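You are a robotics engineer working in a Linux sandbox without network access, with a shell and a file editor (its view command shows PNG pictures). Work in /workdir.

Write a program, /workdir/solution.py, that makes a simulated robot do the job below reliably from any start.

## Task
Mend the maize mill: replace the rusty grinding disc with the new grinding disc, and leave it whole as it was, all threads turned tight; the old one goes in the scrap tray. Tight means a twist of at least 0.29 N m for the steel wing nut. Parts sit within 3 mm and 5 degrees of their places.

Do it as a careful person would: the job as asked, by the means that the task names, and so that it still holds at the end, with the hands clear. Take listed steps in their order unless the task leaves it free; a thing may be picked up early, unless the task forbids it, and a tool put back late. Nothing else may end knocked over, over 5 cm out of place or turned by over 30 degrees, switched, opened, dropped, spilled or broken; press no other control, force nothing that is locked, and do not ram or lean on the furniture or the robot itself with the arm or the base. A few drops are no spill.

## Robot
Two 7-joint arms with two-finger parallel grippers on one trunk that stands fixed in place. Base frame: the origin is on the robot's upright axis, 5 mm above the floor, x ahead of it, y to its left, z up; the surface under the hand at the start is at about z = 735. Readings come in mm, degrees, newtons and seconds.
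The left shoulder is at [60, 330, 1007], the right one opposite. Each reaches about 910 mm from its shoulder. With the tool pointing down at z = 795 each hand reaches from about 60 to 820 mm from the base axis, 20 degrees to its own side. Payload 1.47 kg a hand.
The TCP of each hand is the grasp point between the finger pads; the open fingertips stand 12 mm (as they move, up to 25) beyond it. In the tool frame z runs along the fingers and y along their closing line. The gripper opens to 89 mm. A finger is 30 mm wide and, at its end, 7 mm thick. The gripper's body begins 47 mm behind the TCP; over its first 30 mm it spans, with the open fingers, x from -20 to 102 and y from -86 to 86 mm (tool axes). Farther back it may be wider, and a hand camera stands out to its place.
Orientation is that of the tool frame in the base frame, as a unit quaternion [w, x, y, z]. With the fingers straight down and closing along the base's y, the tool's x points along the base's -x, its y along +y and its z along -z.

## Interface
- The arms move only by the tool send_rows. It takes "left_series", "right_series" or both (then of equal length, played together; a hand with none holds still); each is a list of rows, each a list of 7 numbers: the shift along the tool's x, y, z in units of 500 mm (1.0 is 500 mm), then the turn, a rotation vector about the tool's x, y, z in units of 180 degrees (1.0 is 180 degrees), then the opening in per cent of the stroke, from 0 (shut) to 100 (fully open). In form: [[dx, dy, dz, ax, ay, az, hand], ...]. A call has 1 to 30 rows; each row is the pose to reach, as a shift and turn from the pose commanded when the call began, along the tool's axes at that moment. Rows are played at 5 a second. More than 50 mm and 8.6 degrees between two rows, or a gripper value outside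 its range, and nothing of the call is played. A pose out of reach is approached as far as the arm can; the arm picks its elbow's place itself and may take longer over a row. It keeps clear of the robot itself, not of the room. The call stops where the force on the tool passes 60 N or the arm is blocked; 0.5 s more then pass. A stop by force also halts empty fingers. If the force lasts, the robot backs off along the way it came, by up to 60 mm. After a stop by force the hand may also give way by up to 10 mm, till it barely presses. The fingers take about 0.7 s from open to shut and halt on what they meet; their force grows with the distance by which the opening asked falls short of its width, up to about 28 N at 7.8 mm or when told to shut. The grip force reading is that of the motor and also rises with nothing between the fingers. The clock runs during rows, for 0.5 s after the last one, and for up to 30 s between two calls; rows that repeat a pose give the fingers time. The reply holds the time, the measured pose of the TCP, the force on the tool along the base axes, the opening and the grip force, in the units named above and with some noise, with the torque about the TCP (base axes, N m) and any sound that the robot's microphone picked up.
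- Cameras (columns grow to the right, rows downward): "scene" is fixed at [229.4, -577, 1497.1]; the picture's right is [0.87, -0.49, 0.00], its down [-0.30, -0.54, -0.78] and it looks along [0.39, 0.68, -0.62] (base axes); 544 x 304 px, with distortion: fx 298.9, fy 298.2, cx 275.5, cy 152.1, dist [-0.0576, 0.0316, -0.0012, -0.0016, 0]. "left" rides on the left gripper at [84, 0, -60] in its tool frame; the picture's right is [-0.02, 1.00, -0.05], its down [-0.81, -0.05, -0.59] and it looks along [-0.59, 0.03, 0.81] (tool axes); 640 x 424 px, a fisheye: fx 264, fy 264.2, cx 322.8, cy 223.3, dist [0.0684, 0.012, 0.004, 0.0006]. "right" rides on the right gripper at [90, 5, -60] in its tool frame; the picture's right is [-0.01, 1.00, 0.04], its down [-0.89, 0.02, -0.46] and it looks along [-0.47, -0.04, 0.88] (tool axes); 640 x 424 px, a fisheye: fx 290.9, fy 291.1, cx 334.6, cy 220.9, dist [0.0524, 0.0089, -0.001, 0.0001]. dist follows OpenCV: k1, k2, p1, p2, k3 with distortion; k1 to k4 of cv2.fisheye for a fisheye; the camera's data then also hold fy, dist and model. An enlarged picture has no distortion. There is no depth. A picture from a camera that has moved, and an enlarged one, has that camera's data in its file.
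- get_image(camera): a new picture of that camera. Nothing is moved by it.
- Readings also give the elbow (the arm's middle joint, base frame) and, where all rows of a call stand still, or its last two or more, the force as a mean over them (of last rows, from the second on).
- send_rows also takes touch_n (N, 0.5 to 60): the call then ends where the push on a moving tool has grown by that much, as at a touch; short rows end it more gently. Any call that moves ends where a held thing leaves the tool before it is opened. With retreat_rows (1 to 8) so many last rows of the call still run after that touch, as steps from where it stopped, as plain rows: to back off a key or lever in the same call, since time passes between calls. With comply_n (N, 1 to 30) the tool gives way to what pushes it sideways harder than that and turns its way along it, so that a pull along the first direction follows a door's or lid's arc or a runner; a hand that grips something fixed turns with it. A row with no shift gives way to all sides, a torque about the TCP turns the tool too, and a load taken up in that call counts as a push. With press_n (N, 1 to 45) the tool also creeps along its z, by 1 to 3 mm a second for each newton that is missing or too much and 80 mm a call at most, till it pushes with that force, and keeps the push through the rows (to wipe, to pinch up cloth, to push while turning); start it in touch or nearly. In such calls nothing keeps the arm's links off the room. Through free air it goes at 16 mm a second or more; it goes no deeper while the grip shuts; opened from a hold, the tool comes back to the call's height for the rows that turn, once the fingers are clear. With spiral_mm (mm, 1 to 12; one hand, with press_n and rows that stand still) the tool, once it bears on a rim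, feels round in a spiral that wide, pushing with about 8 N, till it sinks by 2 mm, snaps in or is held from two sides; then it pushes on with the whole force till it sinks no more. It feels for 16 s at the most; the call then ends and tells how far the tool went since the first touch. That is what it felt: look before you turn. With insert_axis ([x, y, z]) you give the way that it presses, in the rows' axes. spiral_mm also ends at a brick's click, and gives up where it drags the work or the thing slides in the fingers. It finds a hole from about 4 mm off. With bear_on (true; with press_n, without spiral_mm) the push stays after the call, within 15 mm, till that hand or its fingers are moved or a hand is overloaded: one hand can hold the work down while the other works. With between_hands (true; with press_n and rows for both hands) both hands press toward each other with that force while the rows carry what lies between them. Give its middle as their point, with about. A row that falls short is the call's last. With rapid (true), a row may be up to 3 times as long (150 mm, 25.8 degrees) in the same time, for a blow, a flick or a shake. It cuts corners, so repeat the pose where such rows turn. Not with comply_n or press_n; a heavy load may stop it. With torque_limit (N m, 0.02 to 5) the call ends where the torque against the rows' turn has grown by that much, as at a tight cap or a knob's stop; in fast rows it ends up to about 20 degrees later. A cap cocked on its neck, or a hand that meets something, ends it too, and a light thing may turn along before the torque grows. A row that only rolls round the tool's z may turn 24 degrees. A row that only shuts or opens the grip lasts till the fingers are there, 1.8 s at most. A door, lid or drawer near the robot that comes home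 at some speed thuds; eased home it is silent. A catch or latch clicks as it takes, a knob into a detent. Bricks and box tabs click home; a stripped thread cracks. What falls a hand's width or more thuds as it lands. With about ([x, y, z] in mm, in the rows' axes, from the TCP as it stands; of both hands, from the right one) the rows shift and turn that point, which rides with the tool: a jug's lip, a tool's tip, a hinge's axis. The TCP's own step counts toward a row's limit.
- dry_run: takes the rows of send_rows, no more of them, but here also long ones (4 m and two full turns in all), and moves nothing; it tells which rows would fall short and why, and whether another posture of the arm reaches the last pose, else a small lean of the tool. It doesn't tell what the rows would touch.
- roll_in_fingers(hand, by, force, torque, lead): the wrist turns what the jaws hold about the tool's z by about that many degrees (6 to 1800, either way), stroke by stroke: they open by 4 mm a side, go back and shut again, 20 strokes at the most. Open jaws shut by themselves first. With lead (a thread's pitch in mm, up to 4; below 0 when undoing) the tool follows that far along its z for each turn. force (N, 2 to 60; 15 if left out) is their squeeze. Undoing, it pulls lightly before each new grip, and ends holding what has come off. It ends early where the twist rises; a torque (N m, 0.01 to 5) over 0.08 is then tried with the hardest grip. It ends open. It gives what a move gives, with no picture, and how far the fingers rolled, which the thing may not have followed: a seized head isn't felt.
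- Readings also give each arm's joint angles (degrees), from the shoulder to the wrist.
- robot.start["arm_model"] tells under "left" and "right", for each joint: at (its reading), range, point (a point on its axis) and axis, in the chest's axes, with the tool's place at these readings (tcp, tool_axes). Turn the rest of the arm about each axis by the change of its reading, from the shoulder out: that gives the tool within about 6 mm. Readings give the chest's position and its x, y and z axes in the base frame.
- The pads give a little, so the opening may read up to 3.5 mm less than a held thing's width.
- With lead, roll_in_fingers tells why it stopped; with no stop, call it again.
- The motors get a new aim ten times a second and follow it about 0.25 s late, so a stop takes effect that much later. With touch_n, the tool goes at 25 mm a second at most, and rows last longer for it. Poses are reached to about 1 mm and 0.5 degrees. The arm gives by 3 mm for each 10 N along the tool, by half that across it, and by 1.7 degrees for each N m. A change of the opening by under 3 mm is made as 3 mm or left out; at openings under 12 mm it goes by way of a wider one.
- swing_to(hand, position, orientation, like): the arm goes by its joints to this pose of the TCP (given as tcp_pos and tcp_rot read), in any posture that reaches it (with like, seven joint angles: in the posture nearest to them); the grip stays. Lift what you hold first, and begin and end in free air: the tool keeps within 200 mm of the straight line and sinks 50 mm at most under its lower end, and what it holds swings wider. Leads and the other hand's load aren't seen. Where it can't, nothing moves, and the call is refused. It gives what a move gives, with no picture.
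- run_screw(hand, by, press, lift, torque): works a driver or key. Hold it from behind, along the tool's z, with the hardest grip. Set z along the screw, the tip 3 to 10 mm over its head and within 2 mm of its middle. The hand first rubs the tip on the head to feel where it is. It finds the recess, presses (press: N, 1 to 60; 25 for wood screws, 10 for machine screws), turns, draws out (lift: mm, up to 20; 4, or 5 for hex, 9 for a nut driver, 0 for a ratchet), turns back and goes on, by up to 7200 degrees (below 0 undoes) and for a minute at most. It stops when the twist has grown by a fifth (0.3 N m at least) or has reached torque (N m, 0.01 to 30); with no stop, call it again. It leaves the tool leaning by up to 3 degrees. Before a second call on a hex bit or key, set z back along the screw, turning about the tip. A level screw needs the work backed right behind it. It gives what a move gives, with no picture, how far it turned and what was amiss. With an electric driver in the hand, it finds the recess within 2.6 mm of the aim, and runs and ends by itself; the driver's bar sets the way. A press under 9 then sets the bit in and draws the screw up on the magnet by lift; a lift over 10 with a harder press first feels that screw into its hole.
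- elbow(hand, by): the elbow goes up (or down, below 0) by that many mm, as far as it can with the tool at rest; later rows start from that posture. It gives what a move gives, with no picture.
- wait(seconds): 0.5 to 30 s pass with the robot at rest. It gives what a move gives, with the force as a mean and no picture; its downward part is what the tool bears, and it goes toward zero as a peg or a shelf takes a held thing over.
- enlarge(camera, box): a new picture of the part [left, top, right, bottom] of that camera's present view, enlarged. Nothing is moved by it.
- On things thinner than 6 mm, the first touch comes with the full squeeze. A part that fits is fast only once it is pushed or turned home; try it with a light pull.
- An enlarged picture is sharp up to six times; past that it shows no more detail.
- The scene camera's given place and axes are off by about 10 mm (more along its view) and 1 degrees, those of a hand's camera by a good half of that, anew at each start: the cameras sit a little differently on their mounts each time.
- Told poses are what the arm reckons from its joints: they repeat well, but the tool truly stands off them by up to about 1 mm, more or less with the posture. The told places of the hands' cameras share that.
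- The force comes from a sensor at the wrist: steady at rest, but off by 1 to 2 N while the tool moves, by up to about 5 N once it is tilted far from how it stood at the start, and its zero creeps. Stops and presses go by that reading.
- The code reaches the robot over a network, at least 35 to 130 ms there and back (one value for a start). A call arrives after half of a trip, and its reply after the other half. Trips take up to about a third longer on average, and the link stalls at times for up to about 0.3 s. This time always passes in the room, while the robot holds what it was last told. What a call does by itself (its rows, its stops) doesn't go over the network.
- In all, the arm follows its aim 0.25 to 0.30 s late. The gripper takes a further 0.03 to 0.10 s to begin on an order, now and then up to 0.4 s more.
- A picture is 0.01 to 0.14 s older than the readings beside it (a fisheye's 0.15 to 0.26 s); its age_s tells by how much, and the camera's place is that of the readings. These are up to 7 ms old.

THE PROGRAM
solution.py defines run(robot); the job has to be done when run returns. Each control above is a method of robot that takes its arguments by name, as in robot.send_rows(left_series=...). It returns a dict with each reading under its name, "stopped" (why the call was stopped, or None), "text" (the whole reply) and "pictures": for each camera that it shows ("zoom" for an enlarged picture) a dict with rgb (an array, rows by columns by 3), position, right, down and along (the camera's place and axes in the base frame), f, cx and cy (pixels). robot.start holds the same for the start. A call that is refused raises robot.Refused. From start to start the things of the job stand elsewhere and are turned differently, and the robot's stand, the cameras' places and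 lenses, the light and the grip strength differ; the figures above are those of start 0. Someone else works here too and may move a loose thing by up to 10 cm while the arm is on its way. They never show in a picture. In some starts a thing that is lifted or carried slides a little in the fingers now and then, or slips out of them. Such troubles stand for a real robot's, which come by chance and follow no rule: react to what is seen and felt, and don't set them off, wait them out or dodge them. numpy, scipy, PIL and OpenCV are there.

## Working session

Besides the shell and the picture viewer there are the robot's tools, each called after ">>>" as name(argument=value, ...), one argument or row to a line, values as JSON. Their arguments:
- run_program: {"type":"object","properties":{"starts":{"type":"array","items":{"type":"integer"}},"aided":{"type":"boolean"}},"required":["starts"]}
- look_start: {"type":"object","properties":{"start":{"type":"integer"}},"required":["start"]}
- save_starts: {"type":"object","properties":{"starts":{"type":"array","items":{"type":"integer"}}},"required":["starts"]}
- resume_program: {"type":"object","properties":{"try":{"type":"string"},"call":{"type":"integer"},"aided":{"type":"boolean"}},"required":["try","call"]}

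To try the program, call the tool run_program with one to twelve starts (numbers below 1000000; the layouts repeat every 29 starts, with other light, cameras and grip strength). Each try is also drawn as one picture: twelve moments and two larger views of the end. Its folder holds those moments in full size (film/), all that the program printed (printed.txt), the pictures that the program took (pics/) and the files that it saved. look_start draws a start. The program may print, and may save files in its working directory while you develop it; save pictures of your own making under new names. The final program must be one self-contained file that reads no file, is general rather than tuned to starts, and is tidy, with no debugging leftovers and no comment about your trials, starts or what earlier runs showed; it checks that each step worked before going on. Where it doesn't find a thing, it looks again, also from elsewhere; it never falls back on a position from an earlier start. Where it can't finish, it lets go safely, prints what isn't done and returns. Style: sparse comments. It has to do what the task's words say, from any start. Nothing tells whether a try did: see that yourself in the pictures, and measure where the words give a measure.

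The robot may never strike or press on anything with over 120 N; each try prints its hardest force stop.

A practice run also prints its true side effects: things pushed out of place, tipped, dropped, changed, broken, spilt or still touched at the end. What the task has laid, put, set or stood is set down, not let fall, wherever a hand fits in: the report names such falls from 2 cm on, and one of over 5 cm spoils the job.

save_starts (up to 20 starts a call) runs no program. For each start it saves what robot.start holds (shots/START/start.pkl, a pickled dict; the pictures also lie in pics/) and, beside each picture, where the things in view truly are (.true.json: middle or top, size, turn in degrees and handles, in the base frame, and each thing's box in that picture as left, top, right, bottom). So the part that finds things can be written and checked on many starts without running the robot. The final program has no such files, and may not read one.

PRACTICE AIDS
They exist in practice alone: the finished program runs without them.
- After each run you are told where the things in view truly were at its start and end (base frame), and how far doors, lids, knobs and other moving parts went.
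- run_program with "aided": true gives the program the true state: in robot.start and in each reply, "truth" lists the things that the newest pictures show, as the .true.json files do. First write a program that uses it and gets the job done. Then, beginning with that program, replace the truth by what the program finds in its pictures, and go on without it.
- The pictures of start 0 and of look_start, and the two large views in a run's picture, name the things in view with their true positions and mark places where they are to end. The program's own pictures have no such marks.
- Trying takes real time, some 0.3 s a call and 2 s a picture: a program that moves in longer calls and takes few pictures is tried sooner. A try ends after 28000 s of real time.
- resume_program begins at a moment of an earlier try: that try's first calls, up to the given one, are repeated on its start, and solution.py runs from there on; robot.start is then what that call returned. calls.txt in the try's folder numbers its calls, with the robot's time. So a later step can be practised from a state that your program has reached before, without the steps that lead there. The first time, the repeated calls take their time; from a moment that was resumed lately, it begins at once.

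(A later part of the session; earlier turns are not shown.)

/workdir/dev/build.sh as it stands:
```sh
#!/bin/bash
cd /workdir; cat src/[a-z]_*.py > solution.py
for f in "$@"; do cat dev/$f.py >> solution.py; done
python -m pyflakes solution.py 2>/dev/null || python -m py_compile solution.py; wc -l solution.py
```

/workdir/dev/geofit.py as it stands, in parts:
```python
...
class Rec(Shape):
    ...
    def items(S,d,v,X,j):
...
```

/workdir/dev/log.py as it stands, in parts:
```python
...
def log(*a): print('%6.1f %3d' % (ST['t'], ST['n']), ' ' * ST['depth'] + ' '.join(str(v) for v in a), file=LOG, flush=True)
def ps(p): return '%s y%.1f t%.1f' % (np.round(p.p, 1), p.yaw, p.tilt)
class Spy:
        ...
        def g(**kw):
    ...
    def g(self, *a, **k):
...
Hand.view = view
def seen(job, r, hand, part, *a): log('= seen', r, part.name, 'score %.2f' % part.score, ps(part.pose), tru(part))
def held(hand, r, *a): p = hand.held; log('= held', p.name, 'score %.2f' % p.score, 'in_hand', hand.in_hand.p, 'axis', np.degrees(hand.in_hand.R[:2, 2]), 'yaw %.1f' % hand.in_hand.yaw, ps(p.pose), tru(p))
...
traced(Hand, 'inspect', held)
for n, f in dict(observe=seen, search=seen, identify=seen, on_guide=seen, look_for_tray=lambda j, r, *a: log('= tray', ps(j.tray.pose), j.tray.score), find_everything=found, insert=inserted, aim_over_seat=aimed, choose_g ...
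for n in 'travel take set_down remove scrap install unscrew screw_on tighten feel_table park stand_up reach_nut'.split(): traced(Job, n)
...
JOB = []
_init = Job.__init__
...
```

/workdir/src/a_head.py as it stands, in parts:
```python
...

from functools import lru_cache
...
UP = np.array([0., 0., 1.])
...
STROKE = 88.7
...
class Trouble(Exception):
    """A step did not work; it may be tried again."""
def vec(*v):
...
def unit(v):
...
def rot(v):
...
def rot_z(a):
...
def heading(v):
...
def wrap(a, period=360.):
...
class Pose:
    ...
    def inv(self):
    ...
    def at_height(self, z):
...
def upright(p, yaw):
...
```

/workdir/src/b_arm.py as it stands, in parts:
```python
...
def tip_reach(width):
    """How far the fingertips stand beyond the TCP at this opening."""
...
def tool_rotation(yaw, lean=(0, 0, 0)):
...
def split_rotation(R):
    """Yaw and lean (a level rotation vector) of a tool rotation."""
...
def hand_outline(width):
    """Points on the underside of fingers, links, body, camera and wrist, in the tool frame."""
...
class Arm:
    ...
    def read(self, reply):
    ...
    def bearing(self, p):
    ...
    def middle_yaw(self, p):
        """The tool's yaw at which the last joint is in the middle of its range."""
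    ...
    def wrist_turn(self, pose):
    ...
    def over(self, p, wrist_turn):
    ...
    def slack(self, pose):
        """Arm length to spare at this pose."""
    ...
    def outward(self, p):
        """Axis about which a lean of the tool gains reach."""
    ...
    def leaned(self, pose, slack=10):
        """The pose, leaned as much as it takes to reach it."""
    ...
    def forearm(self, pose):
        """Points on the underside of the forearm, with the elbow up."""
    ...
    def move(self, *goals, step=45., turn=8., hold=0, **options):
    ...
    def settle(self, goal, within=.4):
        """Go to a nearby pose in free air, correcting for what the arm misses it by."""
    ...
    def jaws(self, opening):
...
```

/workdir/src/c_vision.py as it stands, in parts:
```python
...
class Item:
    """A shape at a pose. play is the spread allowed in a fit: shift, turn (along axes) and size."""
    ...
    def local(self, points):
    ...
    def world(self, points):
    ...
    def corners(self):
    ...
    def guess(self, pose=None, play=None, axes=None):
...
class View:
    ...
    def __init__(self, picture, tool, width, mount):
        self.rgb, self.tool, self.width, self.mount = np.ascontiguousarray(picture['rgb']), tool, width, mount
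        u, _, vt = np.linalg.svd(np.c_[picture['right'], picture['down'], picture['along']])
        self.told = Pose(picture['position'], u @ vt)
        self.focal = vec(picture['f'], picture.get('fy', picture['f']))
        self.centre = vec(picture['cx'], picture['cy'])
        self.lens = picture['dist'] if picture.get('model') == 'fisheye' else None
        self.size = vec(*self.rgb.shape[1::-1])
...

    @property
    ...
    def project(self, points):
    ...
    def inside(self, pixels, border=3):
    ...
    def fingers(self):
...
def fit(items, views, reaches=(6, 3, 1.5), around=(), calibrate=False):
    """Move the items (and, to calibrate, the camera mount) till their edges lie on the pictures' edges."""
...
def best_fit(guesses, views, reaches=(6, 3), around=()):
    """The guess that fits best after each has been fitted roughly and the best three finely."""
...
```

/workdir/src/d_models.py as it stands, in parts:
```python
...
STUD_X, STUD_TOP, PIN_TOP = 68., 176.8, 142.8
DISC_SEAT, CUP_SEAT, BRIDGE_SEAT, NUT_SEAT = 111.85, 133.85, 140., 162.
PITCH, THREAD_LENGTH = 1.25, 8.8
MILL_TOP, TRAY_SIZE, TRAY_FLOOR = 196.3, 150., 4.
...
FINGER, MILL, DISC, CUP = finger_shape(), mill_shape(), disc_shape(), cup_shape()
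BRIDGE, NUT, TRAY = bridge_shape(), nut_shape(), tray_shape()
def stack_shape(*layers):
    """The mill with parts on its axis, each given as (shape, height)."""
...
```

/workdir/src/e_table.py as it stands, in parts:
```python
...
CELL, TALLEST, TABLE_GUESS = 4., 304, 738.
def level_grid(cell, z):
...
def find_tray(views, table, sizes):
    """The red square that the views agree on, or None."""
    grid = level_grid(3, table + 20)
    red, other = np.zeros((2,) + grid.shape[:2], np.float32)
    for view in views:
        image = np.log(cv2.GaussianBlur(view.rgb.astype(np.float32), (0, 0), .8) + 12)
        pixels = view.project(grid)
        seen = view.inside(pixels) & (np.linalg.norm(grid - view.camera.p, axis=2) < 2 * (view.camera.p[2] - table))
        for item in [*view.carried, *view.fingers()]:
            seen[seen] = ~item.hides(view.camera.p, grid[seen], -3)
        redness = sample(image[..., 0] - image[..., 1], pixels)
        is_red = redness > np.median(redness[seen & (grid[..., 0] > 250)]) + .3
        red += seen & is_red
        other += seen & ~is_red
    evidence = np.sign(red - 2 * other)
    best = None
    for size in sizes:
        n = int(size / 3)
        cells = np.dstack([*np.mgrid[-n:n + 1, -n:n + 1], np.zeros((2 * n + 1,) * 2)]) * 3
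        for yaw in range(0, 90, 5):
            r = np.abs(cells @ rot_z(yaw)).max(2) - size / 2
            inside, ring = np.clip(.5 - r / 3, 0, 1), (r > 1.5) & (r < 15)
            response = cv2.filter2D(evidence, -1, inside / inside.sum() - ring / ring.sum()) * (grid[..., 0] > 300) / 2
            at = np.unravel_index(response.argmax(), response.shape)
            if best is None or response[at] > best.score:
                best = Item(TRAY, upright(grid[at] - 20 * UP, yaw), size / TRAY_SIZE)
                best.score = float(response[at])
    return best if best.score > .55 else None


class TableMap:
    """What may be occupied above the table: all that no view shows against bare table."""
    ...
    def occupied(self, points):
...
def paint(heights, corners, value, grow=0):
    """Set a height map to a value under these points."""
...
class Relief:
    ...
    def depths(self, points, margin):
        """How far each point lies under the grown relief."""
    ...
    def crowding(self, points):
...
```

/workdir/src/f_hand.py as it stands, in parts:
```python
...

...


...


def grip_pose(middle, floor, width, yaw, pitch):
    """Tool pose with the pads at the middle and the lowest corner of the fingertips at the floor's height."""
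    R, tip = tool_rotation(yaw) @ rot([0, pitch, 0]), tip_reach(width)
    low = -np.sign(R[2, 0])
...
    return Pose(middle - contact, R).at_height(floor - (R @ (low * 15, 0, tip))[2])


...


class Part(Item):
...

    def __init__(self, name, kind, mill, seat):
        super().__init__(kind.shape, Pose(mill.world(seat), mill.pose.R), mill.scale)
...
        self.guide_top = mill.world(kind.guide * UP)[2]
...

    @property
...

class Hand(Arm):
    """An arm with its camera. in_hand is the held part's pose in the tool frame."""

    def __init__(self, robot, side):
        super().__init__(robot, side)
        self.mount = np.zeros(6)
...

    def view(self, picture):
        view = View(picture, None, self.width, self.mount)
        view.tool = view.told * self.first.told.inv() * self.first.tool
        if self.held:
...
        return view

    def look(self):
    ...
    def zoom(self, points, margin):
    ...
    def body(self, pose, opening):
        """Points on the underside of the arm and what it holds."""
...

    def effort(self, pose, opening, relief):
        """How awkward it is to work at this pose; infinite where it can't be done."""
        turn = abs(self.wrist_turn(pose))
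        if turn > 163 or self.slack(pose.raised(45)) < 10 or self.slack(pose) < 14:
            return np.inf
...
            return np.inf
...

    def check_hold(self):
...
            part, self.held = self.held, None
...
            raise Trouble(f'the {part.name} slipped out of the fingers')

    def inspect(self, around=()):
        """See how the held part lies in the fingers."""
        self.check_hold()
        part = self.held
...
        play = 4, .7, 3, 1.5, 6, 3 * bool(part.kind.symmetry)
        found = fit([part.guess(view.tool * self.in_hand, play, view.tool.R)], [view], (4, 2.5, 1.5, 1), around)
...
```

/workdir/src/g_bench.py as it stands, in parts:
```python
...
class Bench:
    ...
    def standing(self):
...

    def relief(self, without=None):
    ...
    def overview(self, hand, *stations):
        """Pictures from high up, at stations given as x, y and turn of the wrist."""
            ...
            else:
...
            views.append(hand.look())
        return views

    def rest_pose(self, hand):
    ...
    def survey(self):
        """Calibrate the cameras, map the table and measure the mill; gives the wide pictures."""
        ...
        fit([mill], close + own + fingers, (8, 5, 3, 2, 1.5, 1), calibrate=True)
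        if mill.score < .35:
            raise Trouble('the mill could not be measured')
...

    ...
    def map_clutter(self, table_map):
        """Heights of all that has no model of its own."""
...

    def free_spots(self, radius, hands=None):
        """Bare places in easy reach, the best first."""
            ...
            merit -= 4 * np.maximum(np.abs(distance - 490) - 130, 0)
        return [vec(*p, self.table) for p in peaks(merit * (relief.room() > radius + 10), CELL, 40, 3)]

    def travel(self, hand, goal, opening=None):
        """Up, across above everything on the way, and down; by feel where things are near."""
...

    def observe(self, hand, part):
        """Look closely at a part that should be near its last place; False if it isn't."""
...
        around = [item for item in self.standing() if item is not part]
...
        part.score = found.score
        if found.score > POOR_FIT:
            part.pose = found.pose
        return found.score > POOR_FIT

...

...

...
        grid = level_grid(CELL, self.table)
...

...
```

```bash
cd /workdir && python - <<'E'
p='src/f_hand.py'; s=open(p).read()
a=s.index('# width and tips'); b=s.index('class Hand(Arm)')
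s=s[:a]+'''class Kind(NamedTuple):
    shape: Shape
    height: float
    symmetry: int  # 0 if round
    guide: float  # top of the stud or pin that it goes over
    grip: tuple  # standing: width, height of the fingertips, tool yaw against the part (None for any)
    fallen_grip: tuple  # closing along its x: width, place on its axis
    rests: tuple  # its directions that may point down on a level top


WING_NUT = Kind(NUT, 19.6, 180, STUD_TOP, (41.6, 7., 90), (41.6, 13.), ((0, 0, -1), (0, .985, .175), (0, 0, 1)))
CROSS_BAR = Kind(BRIDGE, 56.3, 180, STUD_TOP, (5.7, 42., 0), (31.2, 49.), ((0, 0, -1), (0, 1, 0)))
THRUST_CUP = Kind(CUP, 18.4, 0, PIN_TOP, (23.9, 4.2, None), (23.9, 9.), ((0, 0, -1), (0, 1, 0), (0, 0, 1)))
GRINDING_DISC = Kind(DISC, 22., 90, PIN_TOP, (34., 11.5, None), None, ((0, 0, -1), (0, 0, 1)))


def grip_pose(middle, floor, width, yaw, pitch):
    """Tool pose with the pads at the middle and the lowest corner of the fingertips at the floor's height."""
    R, tip = tool_rotation(yaw) @ rot([0, pitch, 0]), tip_reach(width)
    low = -np.sign(R[2, 0])
    contact = R @ (low * min(abs(pitch) / 2.7, 11), 0, tip - 5)
    return Pose(middle - contact, R).at_height(floor - (R @ (low * 15, 0, tip))[2])


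def tipping(down):
    """The least turn that makes this direction point down."""
    axis = np.cross(down, -UP) + (1e-6, 0, 0)
    return rot(unit(axis) * np.degrees(np.arccos(np.clip(-unit(down)[2], -1, 1))))


class Part(Item):
    """place is one of 'mill', 'hand', 'table' and 'lost'."""

    def __init__(self, name, kind, mill, seat):
        super().__init__(kind.shape, Pose(mill.world(seat), mill.pose.R), mill.scale)
        self.name, self.kind, self.seat, self.place = name, kind, self.pose, 'mill'
        self.guide_top = mill.world(kind.guide * UP)[2]
        self.radius = np.linalg.norm(kind.shape.points[:, :2], axis=1).max() * self.scale

    @property
    def fallen(self):
        return self.pose.tilt > 45

    @property
    def width(self):
        return (self.kind.fallen_grip if self.fallen else self.kind.grip)[0] * self.scale

    def grip_yaws(self):
        across = 90 if self.fallen else self.kind.grip[2]
        return np.arange(0, 360, 15) if across is None else self.pose.yaw + across + vec(0, 180)

    def grip(self, yaw, pitch):
        yaw = min(self.grip_yaws(), key=lambda a: abs(wrap(a - yaw)))
        middle = self.world((self.kind.fallen_grip if self.fallen else self.kind.grip)[1] * UP)
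        return grip_pose(middle, self.corners()[:, 2].min() + 2 if self.fallen else middle[2], self.width, yaw, pitch)

    def laid(self, R, spot):
        """Its pose with this rotation when its middle is over the spot and it just touches it."""
        turned = self.guess(Pose(R=R))
        return Pose(spot - turned.world(self.kind.height / 2 * UP), R).at_height(spot[2] - turned.corners()[:, 2].min())

    def settled(self, pose, floor):
        """Where it comes to rest when let go at this pose."""
        downs = [pose.R @ (vec(*down) * (1, side, 1)) for down in self.kind.rests for side in (1, -1)]
        middle = pose(self.scale * self.kind.height / 2 * UP)
        return self.laid(tipping(min(downs, key=lambda d: d[2])) @ pose.R, vec(*middle[:2], floor))

    def turned(self, pose):
        """The pose at all yaws that look different."""
        period = 360 if 45 < pose.tilt < 135 else self.kind.symmetry or 1
        middle = Pose(pose(self.scale * self.kind.height / 2 * UP))
        step = 10 if self.kind is CROSS_BAR else 18
        return [middle * Pose(R=rot_z(wrap(a, period))) * middle.inv() * pose for a in range(0, period, step)]

    def seats(self):
        step = {CROSS_BAR: 360, GRINDING_DISC: 90}.get(self.kind, 30)
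        return [self.seat * Pose(R=rot_z(a)) for a in range(0, 360, step)]


'''+s[b:]
s=s.replace('''        outline = pose(hand_outline(round(opening)))
        if outline[:, 2].min() < relief.table + .5:
            return np.inf
        return relief.crowding(np.vstack([outline, self.forearm(pose)])) + turn / 50 + max(turn - 140, 0) / 2
''','''        points = np.vstack([pose(hand_outline(round(opening))), self.forearm(pose)])
        if np.any(points[:, 2] < relief.table + np.where(np.linalg.norm(points - pose.p, axis=1) > 65, 10, .5)):
            return np.inf
        return relief.crowding(points) + turn / 50 + max(turn - 140, 0) / 2 + (180 - pose.tilt) ** 2 / 6
''')
s=s.replace('''        if self.held and self.width < max(.3 * self.held.width, 2.5):
            part, self.held = self.held, None
            part.pose = self.pose * self.in_hand
''','''        if self.held and (self.width < 2.5 or 'left the tool' in (self.stopped or '')):
            part, self.held = self.held, None
            part.pose, part.place = self.pose * self.in_hand, 'lost'
''')
s=s.replace('''        part.pose = self.pose * self.in_hand
        view = self.zoom(part.corners(), 8)
''','''        view = self.zoom(part.guess(self.pose * self.in_hand).corners(), 8)
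''')
open(p,'w').write(s)

p='src/g_bench.py'; s=open(p).read()
s=s.replace('''        held = self.left.held, self.right.held
        return [item for item in [self.mill, self.tray, *self.parts] if item and item not in held]
''','''        return [item for item in (self.mill, self.tray) if item] + [p for p in self.parts if p.place in ('mill', 'table')]
''').replace("mill.score < POOR_FIT","mill.score < .35")
a=s.index('    def observe(')
s=s[:a]+'''    def observe(self, hand, part):
        """Look closely at a part that should be near its last place; False if it isn't."""
        mounted = part.place == 'mill'
        view = hand.zoom(part.corners(), 8 if mounted else 15)
        around = [item for item in self.standing() if item is not part]
        shift, tilt = .7 if mounted else 10, 5 * part.fallen
        play = shift, shift, 3 if mounted else 1, tilt, tilt, 20 * bool(part.kind.symmetry or part.fallen)
        poses = [part.pose] if mounted and part.kind is CROSS_BAR else part.turned(part.pose)
        found = best_fit([part.guess(p, play) for p in poses], [view], (5, 3) if mounted else (10, 6, 3), around)
        part.score = found.score
        if found.score > POOR_FIT:
            part.pose = found.pose
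        return found.score > POOR_FIT

    def hover(self, hand, point, turns=range(-120, 121, 40)):
        """Take the open hand above a point, as low as is safe."""
        relief, poses = self.relief(), []
        for turn in turns:
            pose = hand.over(point + 75 * UP, turn)
            poses.append(pose.raised(max(0, relief.depths(hand.body(hand.leaned(pose), STROKE), 20).max())))
        self.travel(hand, min(poses, key=lambda p: p.p[2] + abs(hand.wrist_turn(p)) / 20), STROKE)

    def views_of(self, hand, point, distance):
        stations = []
        for turn in (-120, 0, 120):
            out = point - rot_z(hand.middle_yaw(point) + turn) @ (distance, 0, 0) - hand.shoulder
            stations.append((*(hand.shoulder[:2] + unit(out[:2]) * np.clip(np.hypot(*out[:2]), 360, 600)), turn))
        return self.overview(hand, *stations)

    def strangers(self, views, near):
        """Places on the table where something stands that is not known, the nearest first."""
        grid = level_grid(CELL, self.table)
        seen = sum(view.inside(view.project(grid), 10) for view in views) >= 2
        unknown = TableMap(views, self.table).occupied(grid + 5 * UP) & seen & (self.relief().room() > 6)
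        labels, n = ndimage.label(ndimage.binary_opening(unknown))
        spots = [grid[labels == k].mean(0) for k in range(1, n + 1) if np.sum(labels == k) < 1500]
        return sorted(spots, key=lambda p: np.linalg.norm(p - near))[:6]

    def identify(self, hand, part, spot):
        """Look for the part, on any of its faces, at a spot on a level top."""
        self.hover(hand, spot + 20 * UP)
        view = hand.zoom(spot + 10 * UP, part.radius + 22)
        guesses = []
        for down in part.kind.rests:
            pose = part.laid(tipping(vec(*down)), spot)
            play = 12, 12, 1, 5 * down[1], 5 * down[1], 20 * bool(part.kind.symmetry or down[1])
            guesses += [part.guess(p, play) for p in part.turned(pose)]
        found = best_fit(guesses, [view], (12, 7, 4), self.standing())
        part.score = found.score
        if found.score > GOOD_FIT:
            part.pose, part.place = found.pose, 'table'
        return found.score > GOOD_FIT

    def on_guide(self, hand, part):
        """Look for the part anywhere along its pin or stud."""
        self.hover(hand, part.seat.at_height(part.guide_top).p + 10 * UP)
        poses = [p for z in np.arange(part.seat.p[2], part.guide_top + 1, 4.5) for p in
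                 ([part.seat.at_height(z)] if part.kind is CROSS_BAR else part.turned(part.seat.at_height(z)))]
        view = hand.zoom([part.guess(p).corners() for p in (poses[0], poses[-1])], 8)
        play = 1, 1, 3, 2, 2, 15 * bool(part.kind.symmetry)
        found = best_fit([part.guess(p, play) for p in poses], [view], (4, 3), self.standing())
        part.score = found.score
        if found.score > GOOD_FIT:
            part.pose, part.place = found.pose, 'mill'
        return found.score > GOOD_FIT

    def search(self, hand, part):
        part.place, last = 'lost', vec(*part.pose.p[:2], self.table)
        if np.hypot(*(last - part.seat.p)[:2]) < 50 and self.on_guide(hand, part):
            return
        views = []
        for distance in (60, 200):
            views += self.views_of(hand, last, distance)
            if any(self.identify(hand, part, spot) for spot in self.strangers(views, last)):
                return
        raise Trouble(f'the {part.name} was not found')

    def look_for_tray(self, hand):
        """Find the tray anew from above."""
        views = []
        for turn in (0, -110, 110):
            back = rot_z(hand.middle_yaw(self.tray.pose.p) + turn) @ (45, 0, 0)
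            self.travel(hand, hand.over(self.tray.pose.p + back + 280 * UP, turn))
            views.append(hand.look())
            found = find_tray(views, self.table, [self.tray.scale * TRAY_SIZE])
            if found:
                moved, self.tray = np.linalg.norm(found.pose.p - self.tray.pose.p), found
                if moved < 12:
                    return
        if not found:
            raise Trouble('the scrap tray was not found')
'''
s=s.replace('''                self.travel(hand, goal)
            views.append(hand.look())
        return views''','''                self.travel(hand, goal, STROKE)
            views.append(hand.look())
        return views''')
open(p,'w').write(s)

p='src/e_table.py'; s=open(p).read()
s=s.replace("sizes, hiding=()):","sizes):").replace("[*hiding, *view.fingers()]","[*view.carried, *view.fingers()]")
open(p,'w').write(s)
p='src/c_vision.py'; s=open(p).read()
s=s.replace("        self.smoothed = {}\n","        self.smoothed, self.carried = {}, []\n")
open(p,'w').write(s)
p='src/f_hand.py'; s=open(p).read()
s=s.replace('''self.first.tool
        return view''','''self.first.tool
        if self.held:
            view.carried = [self.held.guess(view.tool * self.in_hand)]
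        return view''')
open(p,'w').write(s)
E
sed -i 's/^POOR_FIT, GOOD_FIT = .*/POOR_FIT, GOOD_FIT = .48, .58/; s/^from collections import namedtuple$//; s/^from functools import lru_cache$/from functools import lru_cache\nfrom typing import NamedTuple/' src/a_head.py
rm src/h_job.py
cat > src/h_nuts.py <<'E'


# ---------------------------------------------------------------- turning wing nuts

class Stroke:
    """A turn of a nut on its stud. It is held by the wing tips while it runs free, by the flats where it is tight."""

    def __init__(self, hand, nut, start, sweep, flats=False):
        self.hand, self.nut, self.sweep = hand, nut, sweep
        self.axis = Pose(nut.pose.p)
        self.width, tips = nut.scale * (vec(3.7, 12.6) if flats else vec(*nut.kind.grip[:2]))
        for self.lean in range(0, 20, 2):
            lean = rot_z(-sweep / 2) @ hand.outward(self.axis.p) * self.lean
            R = tool_rotation(hand.middle_yaw(self.axis.p) + start, lean)
            pads = tips + 5 + self.lean * (.12 if flats else .25)
            self.grip = Pose(pads * UP - R[:, 2] * (tip_reach(self.width) - 5), R)
            if hand.slack(self.at(0).at_height(nut.guide_top + 35)) > 8:
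                break

    @classmethod
    def running(cls, hand, nut, way, window):
        """The next stroke within the half turn of the wrist around this window."""
        at = wrap(way * (nut.pose.yaw + 90 - hand.middle_yaw(nut.pose.p) - window) + 15, 180) - 15
        stroke = cls(hand, nut, window + way * at, way * (90 - at))
        return cls(hand, nut, window + way * at, -way * at) if stroke.lean and at < -15 else stroke

    @classmethod
    def strong(cls, hand, nut, sweep, relief):
        starts = wrap(nut.pose.yaw - hand.middle_yaw(nut.pose.p) + vec(0, 180))
        strokes = [cls(hand, nut, a, sweep, True) for a in starts if max(abs(a), abs(a + sweep)) < 160]
        return min(strokes, key=lambda s: sum(hand.effort(s.at(a), 56, relief, -99) for a in (0, sweep / 2, sweep)))

    def at(self, angle):
        return self.axis * upright(PITCH * angle / 360 * UP, angle) * self.grip

    def swing_back(self):
        """Open and go round the nut to where this stroke begins."""
        hand, start = self.hand, self.at(0)
        level = [] if self.lean else [Pose(start.p, tool_rotation(split_rotation(hand.aim.R)[0]))]
        upright_now = hand.aim.tilt > 178
        return hand.move(self.nut.width + 14, *level, start, turn=22.5 if level and upright_now else 8, hold=1)

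    def shut(self):
        return abs(self.hand.jaws(0) - self.width) < 2.5

    def turn(self, speed, **options):
        """False if the turn was stopped or the grip gave way."""
        hand, nut = self.hand, self.nut
        speed = min(speed, 8) if self.lean else speed
        angles = np.linspace(0, self.sweep, int(np.ceil(abs(self.sweep) / speed - 1e-6)) + 1)[1:]
        done = hand.play([self.at(a) for a in [*angles, self.sweep]], **options)
        angle = self.sweep if done else self.angle()
        nut.pose = upright(self.axis.p + PITCH * angle / 360 * UP, nut.pose.yaw + angle)
        return done and abs(hand.width - self.width) < 2.5

    def angle(self):
        return self.sweep / 2 + wrap(heading((self.hand.pose.R @ self.grip.R.T)[:, 0]) - self.sweep / 2)

    def twist(self):
        """Torque on the tool about the stud."""
        hand = self.hand
        return hand.moment[2] + np.cross(hand.pose.p - self.axis.p, hand.force)[2] / 1000
E
cat > src/i_job.py <<'E'


# ---------------------------------------------------------------- the job

class Job(Bench):
    TIGHT = .45

    def find_everything(self):
        views = self.survey()
        mill = self.mill
        self.nuts = [Part(name + ' wing nut', WING_NUT, mill, (x, 0, NUT_SEAT))
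                     for name, x in (('near', -STUD_X), ('far', STUD_X))]
        self.bridge = Part('bridge', CROSS_BAR, mill, BRIDGE_SEAT * UP)
        self.cup = Part('brass cup', THRUST_CUP, mill, CUP_SEAT * UP)
        self.old, self.new = (Part(name + ' disc', GRINDING_DISC, mill, DISC_SEAT * UP) for name in ('rusty', 'new'))
        self.parts = [*self.nuts, self.bridge, self.cup, self.old, self.new]
        self.tray = find_tray(views, self.table, range(132, 170, 6))
        table_map = TableMap(views, self.table)
        guesses = [self.new.guess(upright([*p, self.table], 0), (10, 10)) for p in table_map.spots(4, 42, (52, 60))]
        self.new.pose = max((fit([g], views, (10, 6, 3)) for g in guesses), key=lambda g: g.score).pose
        self.new.place = 'table'
        self.map_clutter(table_map)

    # ---- picking up and setting down

    def choose_grip(self, hand, part, goals):
        """Yaw and pitch of the handiest grip that also lets the part be put at one of the goals."""
        relief, opening = self.relief(part), part.width + 18
        best, least = None, np.inf
        for pitch in sorted(range(-49, 50, 7), key=abs):
            for yaw in part.grip_yaws():
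                grip = part.grip(yaw, pitch)
                effort = hand.effort(grip, opening, relief)
                if effort < least:
                    effort += min(hand.effort(goal * part.pose.inv() * grip, opening, relief) for goal in goals)
                if effort < least:
                    best, least = (yaw, pitch), effort
        if best is None:
            raise Trouble(f'the {part.name} is out of reach')
        return best

    def choose_goal(self, hand, goals):
        relief = self.relief()
        efforts = [hand.effort(goal * hand.in_hand.inv(), hand.width + 14, relief, 3) for goal in goals]
        if min(efforts, default=np.inf) == np.inf:
            raise Trouble(f'the {hand.held.name} cannot be put in place as it is held')
        return goals[int(np.argmin(efforts))]

    def take(self, hand, part, goals):
        for _ in range(3):
            expected, (yaw, pitch) = part.pose, self.choose_grip(hand, part, goals)
            self.travel(hand, part.grip(yaw, pitch).raised(38), part.width + 18)
            if not self.observe(hand, part):
                part.place = 'lost'
                raise Trouble(f'the {part.name} is not where it was')
            if np.linalg.norm(part.pose.p - expected.p) < 8 and abs(wrap(part.pose.yaw - expected.yaw)) < 10:
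                break
        grip = part.grip(yaw, pitch)
        hand.settle(grip.raised(24), .8)
        if not hand.move(grip, step=5, hold=1, touch_n=5) and hand.pose.p[2] > grip.p[2] + 2:
            hand.move(grip.raised(38))
            raise Trouble(f'the fingers met something on their way to the {part.name}')
        if abs(hand.jaws(0) - part.width) > 3:
            hand.move(part.width + 18, grip.raised(38), step=15)
            raise Trouble(f'the fingers missed the {part.name}')
        self.lift(hand, part)

    def lift(self, hand, part):
        rise = part.guide_top + 10 - part.pose.p[2] if part.place == 'mill' else 25
        hand.held, hand.in_hand, part.place = part, hand.pose.inv() * part.pose, 'hand'
        hand.move(hand.aim.raised(rise), step=6, hold=1)
        hand.inspect(self.standing())

    def release(self, hand, pose, place):
        part, hand.held = hand.held, None
        part.pose, part.place = pose, place
        hand.move(hand.width + 14, hand.aim.raised(38), step=15, hold=1)
        if not self.observe(hand, part):
            part.place = 'lost'
            raise Trouble(f'the {part.name} is not seen where it was put')

    def set_down(self, hand, goals, floor):
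        part, goal = hand.held, self.choose_goal(hand, goals)
        self.travel(hand, goal.raised(40) * hand.in_hand.inv())
        hand.inspect(self.standing())
        hand.settle(goal.raised(38) * hand.in_hand.inv(), 1.5)

        def gap():
            return min(hand.body(hand.pose, hand.width)[:, 2].min(),
                       part.guess(hand.pose * hand.in_hand).corners()[:, 2].min()) - floor

        if hand.move(hand.aim.raised(6 - gap()), step=5, touch_n=4):
            hand.move(hand.aim.raised(-12), step=2, touch_n=4)
        hand.check_hold()
        if abs(gap()) > 4:
            paint(self.clutter, part.guess(goal).corners(), max(gap(), 1) * (floor == self.table))
            hand.move(hand.aim.raised(25), step=10)
            raise Trouble(f'the {part.name} did not come to rest where it should')
        self.release(hand, part.settled(hand.pose * hand.in_hand, floor), 'table')

    def parking(self, part, R=np.eye(3)):
        spots = self.free_spots(part.radius, [self.left, self.right] if part is self.old else None)
        return [part.laid(rot_z(yaw) @ R, spot) for spot in spots[:1] for yaw in range(0, 360, 30)]

    def park(self, hand):
        part = hand.held
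        goals = self.parking(part, part.settled(hand.pose * hand.in_hand, self.table).R)
        self.set_down(hand, [goal.raised(5) for goal in goals], self.table)

    def stand_up(self, hand, part):
        """Lay a fallen part where there is room, take it there from aslant and set it down a quarter turn on."""
        if not part.kind.fallen_grip:
            raise Trouble(f'the {part.name} lies upside down')
        relief = self.relief(part)

        def effort(place):
            return sum(hand.effort(grip_pose(place.p, self.table + 2, part.width, place.yaw + 180, pitch),
                                   part.width + 18, relief) for pitch in (-28, 0, 50))

        place = min((upright(spot, hand.bearing(spot) + a) for spot in self.free_spots(part.radius, count=25)
                     for a in (-30, 0, 30)), key=effort)
        level = rot_z(-part.pose.yaw) @ part.pose.R
        across = place.R @ rot_z(-90 if level[1, 2] > 0 else 90) @ level
        self.take(hand, part, [part.laid(across, place.p)])
        self.set_down(hand, [part.laid(across, place.p + 5 * UP)], self.table)
        raised = [part.laid(rot(place.R @ (0, -78, 0)) @ across, place.p + 9 * UP)]
        self.take(hand, part, raised)
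        self.set_down(hand, raised, self.table)

    def make_ready(self, hand, part):
        """See to it that the hand is empty and the part is found and upright."""
        if hand.held:
            self.park(hand)
        if part.place == 'lost':
            self.search(hand, part)
        for _ in range(3):
            if part.fallen:
                self.stand_up(hand, part)

    # ---- taking apart

    def remove(self, part):
        hand = self.left
        self.make_ready(hand, part)
        if part.place == 'mill':
            if part.kind is WING_NUT:
                self.unscrew(hand, part)
            else:
                self.take(hand, part, self.parking(part))
            self.park(hand)

    def in_tray(self, part):
        room = self.tray.scale * TRAY_SIZE / 2 - part.radius + 4
        return part.place == 'table' and np.abs(self.tray.pose.inv()(part.pose.p)[:2]).max() < room

    def scrap(self, part):
        hand = self.right
        self.travel(self.left, self.rest_pose(self.left))

        def goals():
            return [self.tray.pose * upright(TRAY_FLOOR * UP, a) for a in range(0, 360, 15)]

        self.make_ready(hand, part)
        if not self.in_tray(part):
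            self.take(hand, part, goals())
            self.look_for_tray(hand)
            self.set_down(hand, goals(), self.table + TRAY_FLOOR)
        self.look_for_tray(hand)
        if not self.in_tray(part):
            raise Trouble(f'the {part.name} is not in the scrap tray')
        self.travel(hand, self.rest_pose(hand))

    # ---- putting together

    def aim_over_seat(self, hand, goal):
        """Line the held part up above its seat, seeing it and the mill in the same pictures."""
        part = hand.held
        above = goal.at_height(part.guide_top + 6)
        hand.inspect(self.standing())
        hand.settle(above * hand.in_hand.inv(), 1)
        views = [hand.inspect(self.standing()), hand.look()]
        layers = [(p.shape, self.mill.local(p.seat.p)[2]) for p in self.parts if p.place == 'mill' and p not in self.nuts]
        mill = fit([Item(stack_shape(*layers), self.mill.pose, self.mill.scale, (1.5, 1.5, .7, 0, 0, .5))],
                   views, (3, 2, 1.2), [part])
        hand.settle(mill.pose * self.mill.pose.inv() * above * hand.in_hand.inv(), .3)

    def insert(self, hand, depth):
        """Lower the held part over its pin or studs till its foot is at this height."""
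        part = hand.held
        goal = self.choose_goal(hand, part.seats())
        self.travel(hand, goal.at_height(part.guide_top + 20) * hand.in_hand.inv())

        def missing():
            hand.check_hold()
            return (hand.pose * hand.in_hand).p[2] - depth

        for push in (10, 20, 35):
            self.aim_over_seat(hand, goal)
            for _ in range(3):
                hand.move(hand.aim.raised(-missing() - 4), step=3, touch_n=5)
                if missing() < 1.5:
                    return
                hand.move(hold=3, press_n=push, spiral_mm=3, insert_axis=[float(v) for v in -hand.aim.R[2]])
            hand.move(hand.aim.raised(part.guide_top + 15 - depth - missing()), step=6, hold=1)
        raise Trouble(f'the {part.name} did not go onto its seat')

    def seated(self, part):
        return part.place == 'mill' and np.linalg.norm(part.pose.p - part.seat.p) < 2.5

    def install(self, part):
        hand = self.left
        self.make_ready(hand, part)
        if not self.seated(part):
            self.take(hand, part, part.seats())
            self.insert(hand, part.seat.p[2])
            self.release(hand, part.seat, 'mill')
        if not self.seated(part):
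            raise Trouble(f'the {part.name} does not sit right')

    # ---- the wing nuts

    def reach_nut(self, hand, nut, plan):
        """See how the nut stands, plan a stroke for it and lower the open fingers around it."""
        turn = np.clip(hand.wrist_turn(hand.aim), -60, 60)
        self.travel(hand, hand.over(nut.pose.p + 70 * UP, turn), nut.width + 14)
        if not self.observe(hand, nut):
            nut.place = 'lost'
            raise Trouble(f'the {nut.name} is not seen on its stud')
        stroke = plan()
        self.travel(hand, stroke.at(0).raised(35))
        hand.settle(stroke.at(0).raised(18), .6)
        if not hand.move(stroke.at(0), step=5, hold=1, touch_n=5):
            hand.move(hand.aim.raised(30), step=15)
            raise Trouble(f'the fingers met something on their way to the {nut.name}')
        return stroke

    def leave_nut(self, hand, nut):
        hand.move(nut.width + 14, hand.aim.raised(30), step=15)

    def run_nut(self, hand, nut, way):
        """Strokes on the wing tips for as long as the nut runs free; yields after each."""
        relief = self.relief(nut)
        window = min((0, -60, 60), key=lambda middle: abs(middle) / 3 + sum(
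            relief.crowding(hand.body(hand.over(nut.pose.p + 30 * UP, middle + a), 56)) for a in range(-90, 91, 30)))
        stroke = self.reach_nut(hand, nut, lambda: Stroke.running(hand, nut, way, window))
        while stroke.shut() and stroke.turn(22.5, torque_limit=.14):
            yield
            stroke = Stroke.running(hand, nut, way, window)
            if not -2.5 < nut.pose.p[2] - nut.seat.p[2] < THREAD_LENGTH + 4 or not stroke.swing_back():
                break
        self.leave_nut(hand, nut)

    def unscrew(self, hand, nut):
        stroke = self.reach_nut(hand, nut, lambda: Stroke.strong(hand, nut, 60, self.relief(nut)))
        if stroke.shut():
            stroke.turn(5)
        self.leave_nut(hand, nut)
        for _ in self.run_nut(hand, nut, 1):
            if nut.pose.p[2] > nut.seat.p[2] + .75 * THREAD_LENGTH:
                rest = hand.aim
                hand.move(rest.raised(3), hold=3)
                if hand.force[2] > -2:
                    return self.lift(hand, nut)
                hand.move(rest)
        raise Trouble(f'the {nut.name} did not come off')

    def screw_on(self, nut):
        hand = self.left
        self.make_ready(hand, nut)
        if nut.place != 'mill':
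            self.take(hand, nut, nut.seats())
            self.insert(hand, nut.seat.p[2] + THREAD_LENGTH * nut.scale)
            held = hand.pose * hand.in_hand
            self.release(hand, upright(held.p, held.yaw), 'mill')
        for _ in self.run_nut(hand, nut, -1):
            pass
        self.tighten(nut)

    def tighten(self, nut):
        hand = self.left
        for _ in range(4):
            stroke = self.reach_nut(hand, nut, lambda: Stroke.strong(hand, nut, -70, self.relief(nut)))
            if nut.pose.p[2] > nut.seat.p[2] + 1.8:
                break
            hand.move(hold=3)
            zero, twist = stroke.twist(), 0
            if stroke.shut() and not stroke.turn(3, torque_limit=.22):
                for angle in np.arange(stroke.angle(), stroke.sweep - 10, -1.5):
                    hand.move(stroke.at(angle), hold=2)
                    twist = stroke.twist() - zero
                    if twist > self.TIGHT:
                        break
            self.leave_nut(hand, nut)
            if twist > self.TIGHT:
                return print(f'The {nut.name} is tight at {twist:.2f} N m.')
        self.leave_nut(hand, nut)
        raise Trouble(f'the {nut.name} did not get tight')

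    # ---- the whole

    def attempt(self, step, *args):
        for tries_left in reversed(range(6)):
            try:
                return step(*args)
            except Trouble as trouble:
                if not tries_left:
                    raise
                print(f'Trying again: {trouble}.')

    def mend(self):
        self.find_everything()
        for part in (*self.nuts, self.bridge, self.cup, self.old):
            self.attempt(self.remove, part)
        self.attempt(self.scrap, self.old)
        for part in (self.new, self.cup, self.bridge):
            self.attempt(self.install, part)
        for nut in self.nuts:
            self.attempt(self.screw_on, nut)
        self.attempt(self.tighten, self.nuts[0])
        self.travel(self.left, self.rest_pose(self.left))


def run(robot):
    Job(robot).mend()
E
python - <<'E'
p='/workdir/dev/log.py'; s=open(p).read()
s=s.replace("def seen(job, r, hand, part): log('= seen', part.name,","def seen(job, r, hand, part, *a): log('= seen', r, part.name,").replace("observe=seen, search=seen,","observe=seen, search=seen, identify=seen, on_guide=seen, look_for_tray=lambda j, r, *a: log('= tray', ps(j.tray.pose), j.tray.score),")
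s=s.replace("feel_table park'","feel_table park stand_up reach_nut'")
s=s.replace("JOB = []","""_tw = Stroke.twist
def tw(self): t = _tw(self); log('twist %.3f angle %.1f w %.1f' % (t, self.angle(), self.hand.width)); return t
Stroke.twist = tw
_att = Job.attempt
def att(self, step, *a):
    r = self.left.robot; self.left.robot = self.right.robot = None
    st = dict(table=self.table, clutter=self.clutter, mill=(self.mill.pose.p, self.mill.pose.R, self.mill.scale), tray=(self.tray.pose.p, self.tray.pose.R, self.tray.scale),
              parts=[(p.pose.p, p.pose.R, p.place) for p in self.parts], mounts=(self.left.mount, self.right.mount), start={k: v for k, v in r.start.items()} if not ST.get('saved') else None); ST['saved'] = 1
    pickle.dump(st, open('state%03d.pkl' % ST['n'], 'wb')); self.left.robot = self.right.robot = r
    return _att(self, step, *a)
Job.attempt = att
JOB = []""")
s=s.replace("' / '.join(ex)[:260])","re.sub(r'\\w+ joints allow[^]]*]', '', ' / '.join(ex))[:260])")
open(p,'w').write(s)
E
dev/build.sh log
```

```text
1631 solution.py
```

```bash
cd /workdir && python - <<'E'
p='src/f_hand.py'; s=open(p).read()
s=s.replace("def effort(self, pose, opening, relief):","def effort(self, pose, opening, relief, slack=10):").replace("if turn > 163 or self.slack(pose.raised(45)) < 10 or self.slack(pose) < 14:","if turn > 163 or min(self.slack(pose.raised(45)), self.slack(pose) - 4) < slack:")
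open(p,'w').write(s)
p='src/g_bench.py'; s=open(p).read()
s=s.replace("def free_spots(self, radius, hands=None):","def free_spots(self, radius, hands=None, count=1):").replace("CELL, 40, 3)]","CELL, 40, count)]")
open(p,'w').write(s)
p='src/i_job.py'; s=open(p).read()
s=s.replace("for spot in spots[:1] for","for spot in spots for")
open(p,'w').write(s)
E
dev/build.sh log; head -16 solution.py
```

```text
1631 solution.py
"""Replace the rusty grinding disc of the maize mill.

Parts are found by fitting edge models to pictures from the hand cameras. The left hand
takes the mill apart and rebuilds it; the right hand serves the scrap tray.
Lengths are in mm, angles in degrees. Part dimensions are those of a mill of scale 1.
"""

from functools import lru_cache
from typing import NamedTuple

import cv2
import numpy as np
from scipy import ndimage
from scipy.spatial import ConvexHull
from scipy.spatial.transform import Rotation
```

>>> run_program(
  starts=[24,4,7,8,16,39],
  aided=true,
)

```text
start 24: the program ran to its end; ended at 1174 s after 669 calls; force stops 0; side effects: none; picture: runs/009_start24/film.png
truly, at the start (base frame, mm): new grinding disc middle [501.0, 194.0, 744.0], turned -115.0 degrees; brass thrust cup middle [570.0, 2.0, 879.0], turned -89.0 degrees; mill bridge middle [570.0, 2.0, 906.0], turned -89.0 degrees; steel wing nut middle [500.0, 1.0, 909.0], turned -89.0 degrees; steel wing nut middle [640.0, 3.0, 909.0], turned -89.0 degrees; rusty grinding disc middle [570.0, 2.0, 859.0], turned -89.0 degrees; scrap top [476.0, -266.0, 737.0], turned -111.0 degrees
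truly, at the end (base frame, mm): new grinding disc middle [571.0, 2.0, 859.0], turned -89.0 degrees; brass thrust cup middle [570.0, 1.0, 879.0], turned -89.0 degrees; mill bridge middle [570.0, 2.0, 905.0], turned -89.0 degrees; steel wing nut middle [500.0, 1.0, 909.0], turned -55.0 degrees; steel wing nut middle [640.0, 3.0, 909.0], turned -56.0 degrees; rusty grinding disc middle [476.0, -267.0, 748.0], turned -155.0 degrees; scrap top [476.0, -266.0, 737.0], turned -111.0 degrees; scrap tray middle [476.0, -266.0, 746.0], turned -111.0 degrees
The near wing nut is tight at 0.46 N m.
The far wing nut is tight at 0.48 N m.
Trying again: the near wing nut did not get tight.
The near wing nut is tight at 0.46 N m.

start 4: the program ran to its end; ended at 282 s after 157 calls; force stops 0; side effects: cm nut0 is still touched; picture: runs/009_start4/film.png
truly, at the start (base frame, mm): new grinding disc middle [485.0, 67.0, 752.0], turned 50.0 degrees; brass thrust cup middle [642.0, 91.0, 882.0], turned -84.0 degrees; mill bridge middle [642.0, 91.0, 907.0], turned -84.0 degrees; steel wing nut middle [576.0, 84.0, 911.0], turned -84.0 degrees; steel wing nut middle [709.0, 98.0, 913.0], turned -174.0 degrees; rusty grinding disc middle [642.0, 91.0, 862.0], turned -84.0 degrees; scrap top [700.0, -177.0, 745.0], turned -66.0 degrees
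truly, at the end (base frame, mm): new grinding disc middle [485.0, 67.0, 752.0], turned 50.0 degrees; brass thrust cup middle [642.0, 91.0, 882.0], turned -84.0 degrees; mill bridge middle [642.0, 91.0, 907.0], turned -84.0 degrees; steel wing nut middle [397.0, -9.0, 824.0], turned 34.0 degrees; steel wing nut middle [709.0, 98.0, 913.0], turned -174.0 degrees; rusty grinding disc middle [642.0, 91.0, 862.0], turned -84.0 degrees; scrap top [700.0, -177.0, 745.0], turned -66.0 degrees; scrap tray middle [700.0, -177.0, 755.0], turned -66.0 degrees
Trying again: the near wing nut did not come to rest where it should.
Trying again: the near wing nut did not come to rest where it should.
Trying again: the near wing nut did not come to rest where it should.
Trying again: the near wing nut did not come to rest where it should.
Trying again: the near wing nut did not come to rest where it should.
^^^^^^
  File "solution.py", line 1584, in g
    try: r = f(self, *a, **k)
             ~^^^^^^^^^^^^^^^
  File "solution.py", line 1330, in set_down
    raise Trouble(f'the {part.name} did not come to rest where it should')
<run_path>.Trouble: the near wing nut did not come to rest where it should

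start 7: the program ran to its end; ended at 1200 s after 734 calls; force stops 0; side effects: none; picture: runs/009_start7/film.png
truly, at the start (base frame, mm): new grinding disc middle [644.0, 220.0, 742.0], turned 2.0 degrees; brass thrust cup middle [575.0, 32.0, 868.0], turned -89.0 degrees; mill bridge middle [575.0, 32.0, 893.0], turned -89.0 degrees; steel wing nut middle [510.0, 31.0, 896.0], turned -89.0 degrees; steel wing nut middle [640.0, 33.0, 897.0], turned 61.0 degrees; rusty grinding disc middle [575.0, 32.0, 849.0], turned -89.0 degrees; scrap top [671.0, -286.0, 735.0], turned -76.0 degrees
truly, at the end (base frame, mm): new grinding disc middle [574.0, 32.0, 849.0], turned -179.0 degrees; brass thrust cup middle [575.0, 32.0, 868.0], turned 120.0 degrees; mill bridge middle [575.0, 32.0, 893.0], turned -89.0 degrees; steel wing nut middle [510.0, 31.0, 896.0], turned -23.0 degrees; steel wing nut middle [640.0, 33.0, 896.0], turned -50.0 degrees; rusty grinding disc middle [672.0, -284.0, 746.0], turned 150.0 degrees; scrap top [671.0, -286.0, 735.0], turned -76.0 degrees
Trying again: the near wing nut did not get tight.
Trying again: the near wing nut did not get tight.
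The near wing nut is tight at 0.45 N m.
Trying again: the far wing nut did not get tight.
The far wing nut is tight at 0.46 N m.
The near wing nut is tight at 0.46 N m.

start 8: the program ran to its end; ended at 625 s after 403 calls; force stops 0; side effects: cm bridge is still touched; picture: runs/009_start8/film.png
truly, at the start (base frame, mm): new grinding disc middle [805.0, 92.0, 748.0], turned 180.0 degrees; brass thrust cup middle [638.0, 103.0, 887.0], turned -96.0 degrees; mill bridge middle [638.0, 103.0, 914.0], turned -96.0 degrees; steel wing nut middle [567.0, 111.0, 918.0], turned -96.0 degrees; steel wing nut middle [709.0, 96.0, 918.0], turned -96.0 degrees; rusty grinding disc middle [638.0, 103.0, 866.0], turned -96.0 degrees; scrap top [744.0, -160.0, 740.0], turned -59.0 degrees
truly, at the end (base frame, mm): new grinding disc middle [805.0, 92.0, 748.0], turned 180.0 degrees; brass thrust cup middle [638.0, 103.0, 887.0], turned -96.0 degrees; mill bridge middle [492.0, -76.0, 1036.0], turned -122.0 degrees; steel wing nut middle [434.0, 8.0, 747.0], turned -143.0 degrees; steel wing nut middle [421.0, 189.0, 747.0], turned -106.0 degrees; rusty grinding disc middle [638.0, 103.0, 866.0], turned -96.0 degrees; scrap top [744.0, -160.0, 740.0], turned -59.0 degrees; scrap tray middle [744.0, -160.0, 750.0], turned -59.0 degrees
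Trying again: the left hand could not get to its place.
Trying again: the left hand could not get to its place.
Trying again: the left hand could not get to its place.
Trying again: the left hand could not get to its place.
Trying again: the left hand could not get to its place.
Trying again: the left hand could not get to its place.
Trying again: the left hand could not get to its place.
Trying again: the left hand could not get to its place.
Trying again: the left hand could not get to its place.
Trying again: the left hand could not get to its place.
^^^^^^^^^^^^^^^^^^^^^^^^^^^
  File "solution.py", line 1584, in g
    try: r = f(self, *a, **k)
             ~^^^^^^^^^^^^^^^
  File "solution.py", line 1078, in travel
    raise Trouble(f'the {hand.side} hand could not get to its place')
<run_path>.Trouble: the left hand could not get to its place

start 16: the program ran to its end; ended at 961 s after 562 calls; force stops 0; side effects: none; picture: runs/009_start16/film.png
truly, at the start (base frame, mm): new grinding disc middle [781.0, 27.0, 742.0], turned -115.0 degrees; brass thrust cup middle [619.0, 126.0, 867.0], turned -86.0 degrees; mill bridge middle [619.0, 126.0, 892.0], turned -86.0 degrees; steel wing nut middle [555.0, 122.0, 895.0], turned -86.0 degrees; steel wing nut middle [684.0, 131.0, 895.0], turned -86.0 degrees; rusty grinding disc middle [619.0, 126.0, 848.0], turned -86.0 degrees; scrap top [593.0, -161.0, 735.0], turned -64.0 degrees
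truly, at the end (base frame, mm): new grinding disc middle [620.0, 126.0, 848.0], turned -86.0 degrees; brass thrust cup middle [620.0, 126.0, 867.0], turned -116.0 degrees; mill bridge middle [620.0, 127.0, 892.0], turned -86.0 degrees; steel wing nut middle [555.0, 122.0, 895.0], turned -38.0 degrees; steel wing nut middle [684.0, 131.0, 895.0], turned -39.0 degrees; rusty grinding disc middle [594.0, -159.0, 746.0], turned -140.0 degrees; scrap top [593.0, -161.0, 735.0], turned -64.0 degrees; blue plastic beaker middle [513.0, 531.0, 779.0], turned -79.0 degrees
The near wing nut is tight at 0.49 N m.
The far wing nut is tight at 0.47 N m.
The near wing nut is tight at 0.50 N m.

start 39: the program ran to its end; ended at 272 s after 181 calls; force stops 0; side effects: none; picture: runs/009_start39/film.png
truly, at the start (base frame, mm): new grinding disc middle [448.0, 241.0, 751.0], turned 63.0 degrees; brass thrust cup middle [627.0, 64.0, 894.0], turned -89.0 degrees; mill bridge middle [627.0, 64.0, 921.0], turned -89.0 degrees; steel wing nut middle [554.0, 63.0, 926.0], turned -89.0 degrees; steel wing nut middle [701.0, 65.0, 926.0], turned -89.0 degrees; rusty grinding disc middle [627.0, 64.0, 872.0], turned -89.0 degrees; scrap top [651.0, -233.0, 743.0], turned -74.0 degrees; toilet roll middle [559.0, 451.0, 786.0], turned 82.0 degrees
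truly, at the end (base frame, mm): new grinding disc middle [448.0, 241.0, 751.0], turned 63.0 degrees; brass thrust cup middle [627.0, 64.0, 894.0], turned -89.0 degrees; mill bridge middle [627.0, 64.0, 921.0], turned -89.0 degrees; steel wing nut middle [437.0, -52.0, 750.0], turned -146.0 degrees; steel wing nut middle [701.0, 65.0, 926.0], turned -89.0 degrees; rusty grinding disc middle [627.0, 64.0, 872.0], turned -89.0 degrees; scrap top [651.0, -233.0, 743.0], turned -74.0 degrees; bottle of bleach middle [908.0, -67.0, 869.0], turned 152.0 degrees; leaflet middle [759.0, 379.0, 871.0], turned -106.0 degrees; scrap tray middle [651.0, -233.0, 752.0], turned -74.0 degrees
Trying again: the left hand could not get to its place.
Trying again: the left hand could not get to its place.
Trying again: the left hand could not get to its place.
Trying again: the left hand could not get to its place.
Trying again: the left hand could not get to its place.
^^^^^^^^^^^^^^^^^^^^^^^^^^^
  File "solution.py", line 1584, in g
    try: r = f(self, *a, **k)
             ~^^^^^^^^^^^^^^^
  File "solution.py", line 1078, in travel
    raise Trouble(f'the {hand.side} hand could not get to its place')
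<run_path>.Trouble: the left hand could not get to its place
```

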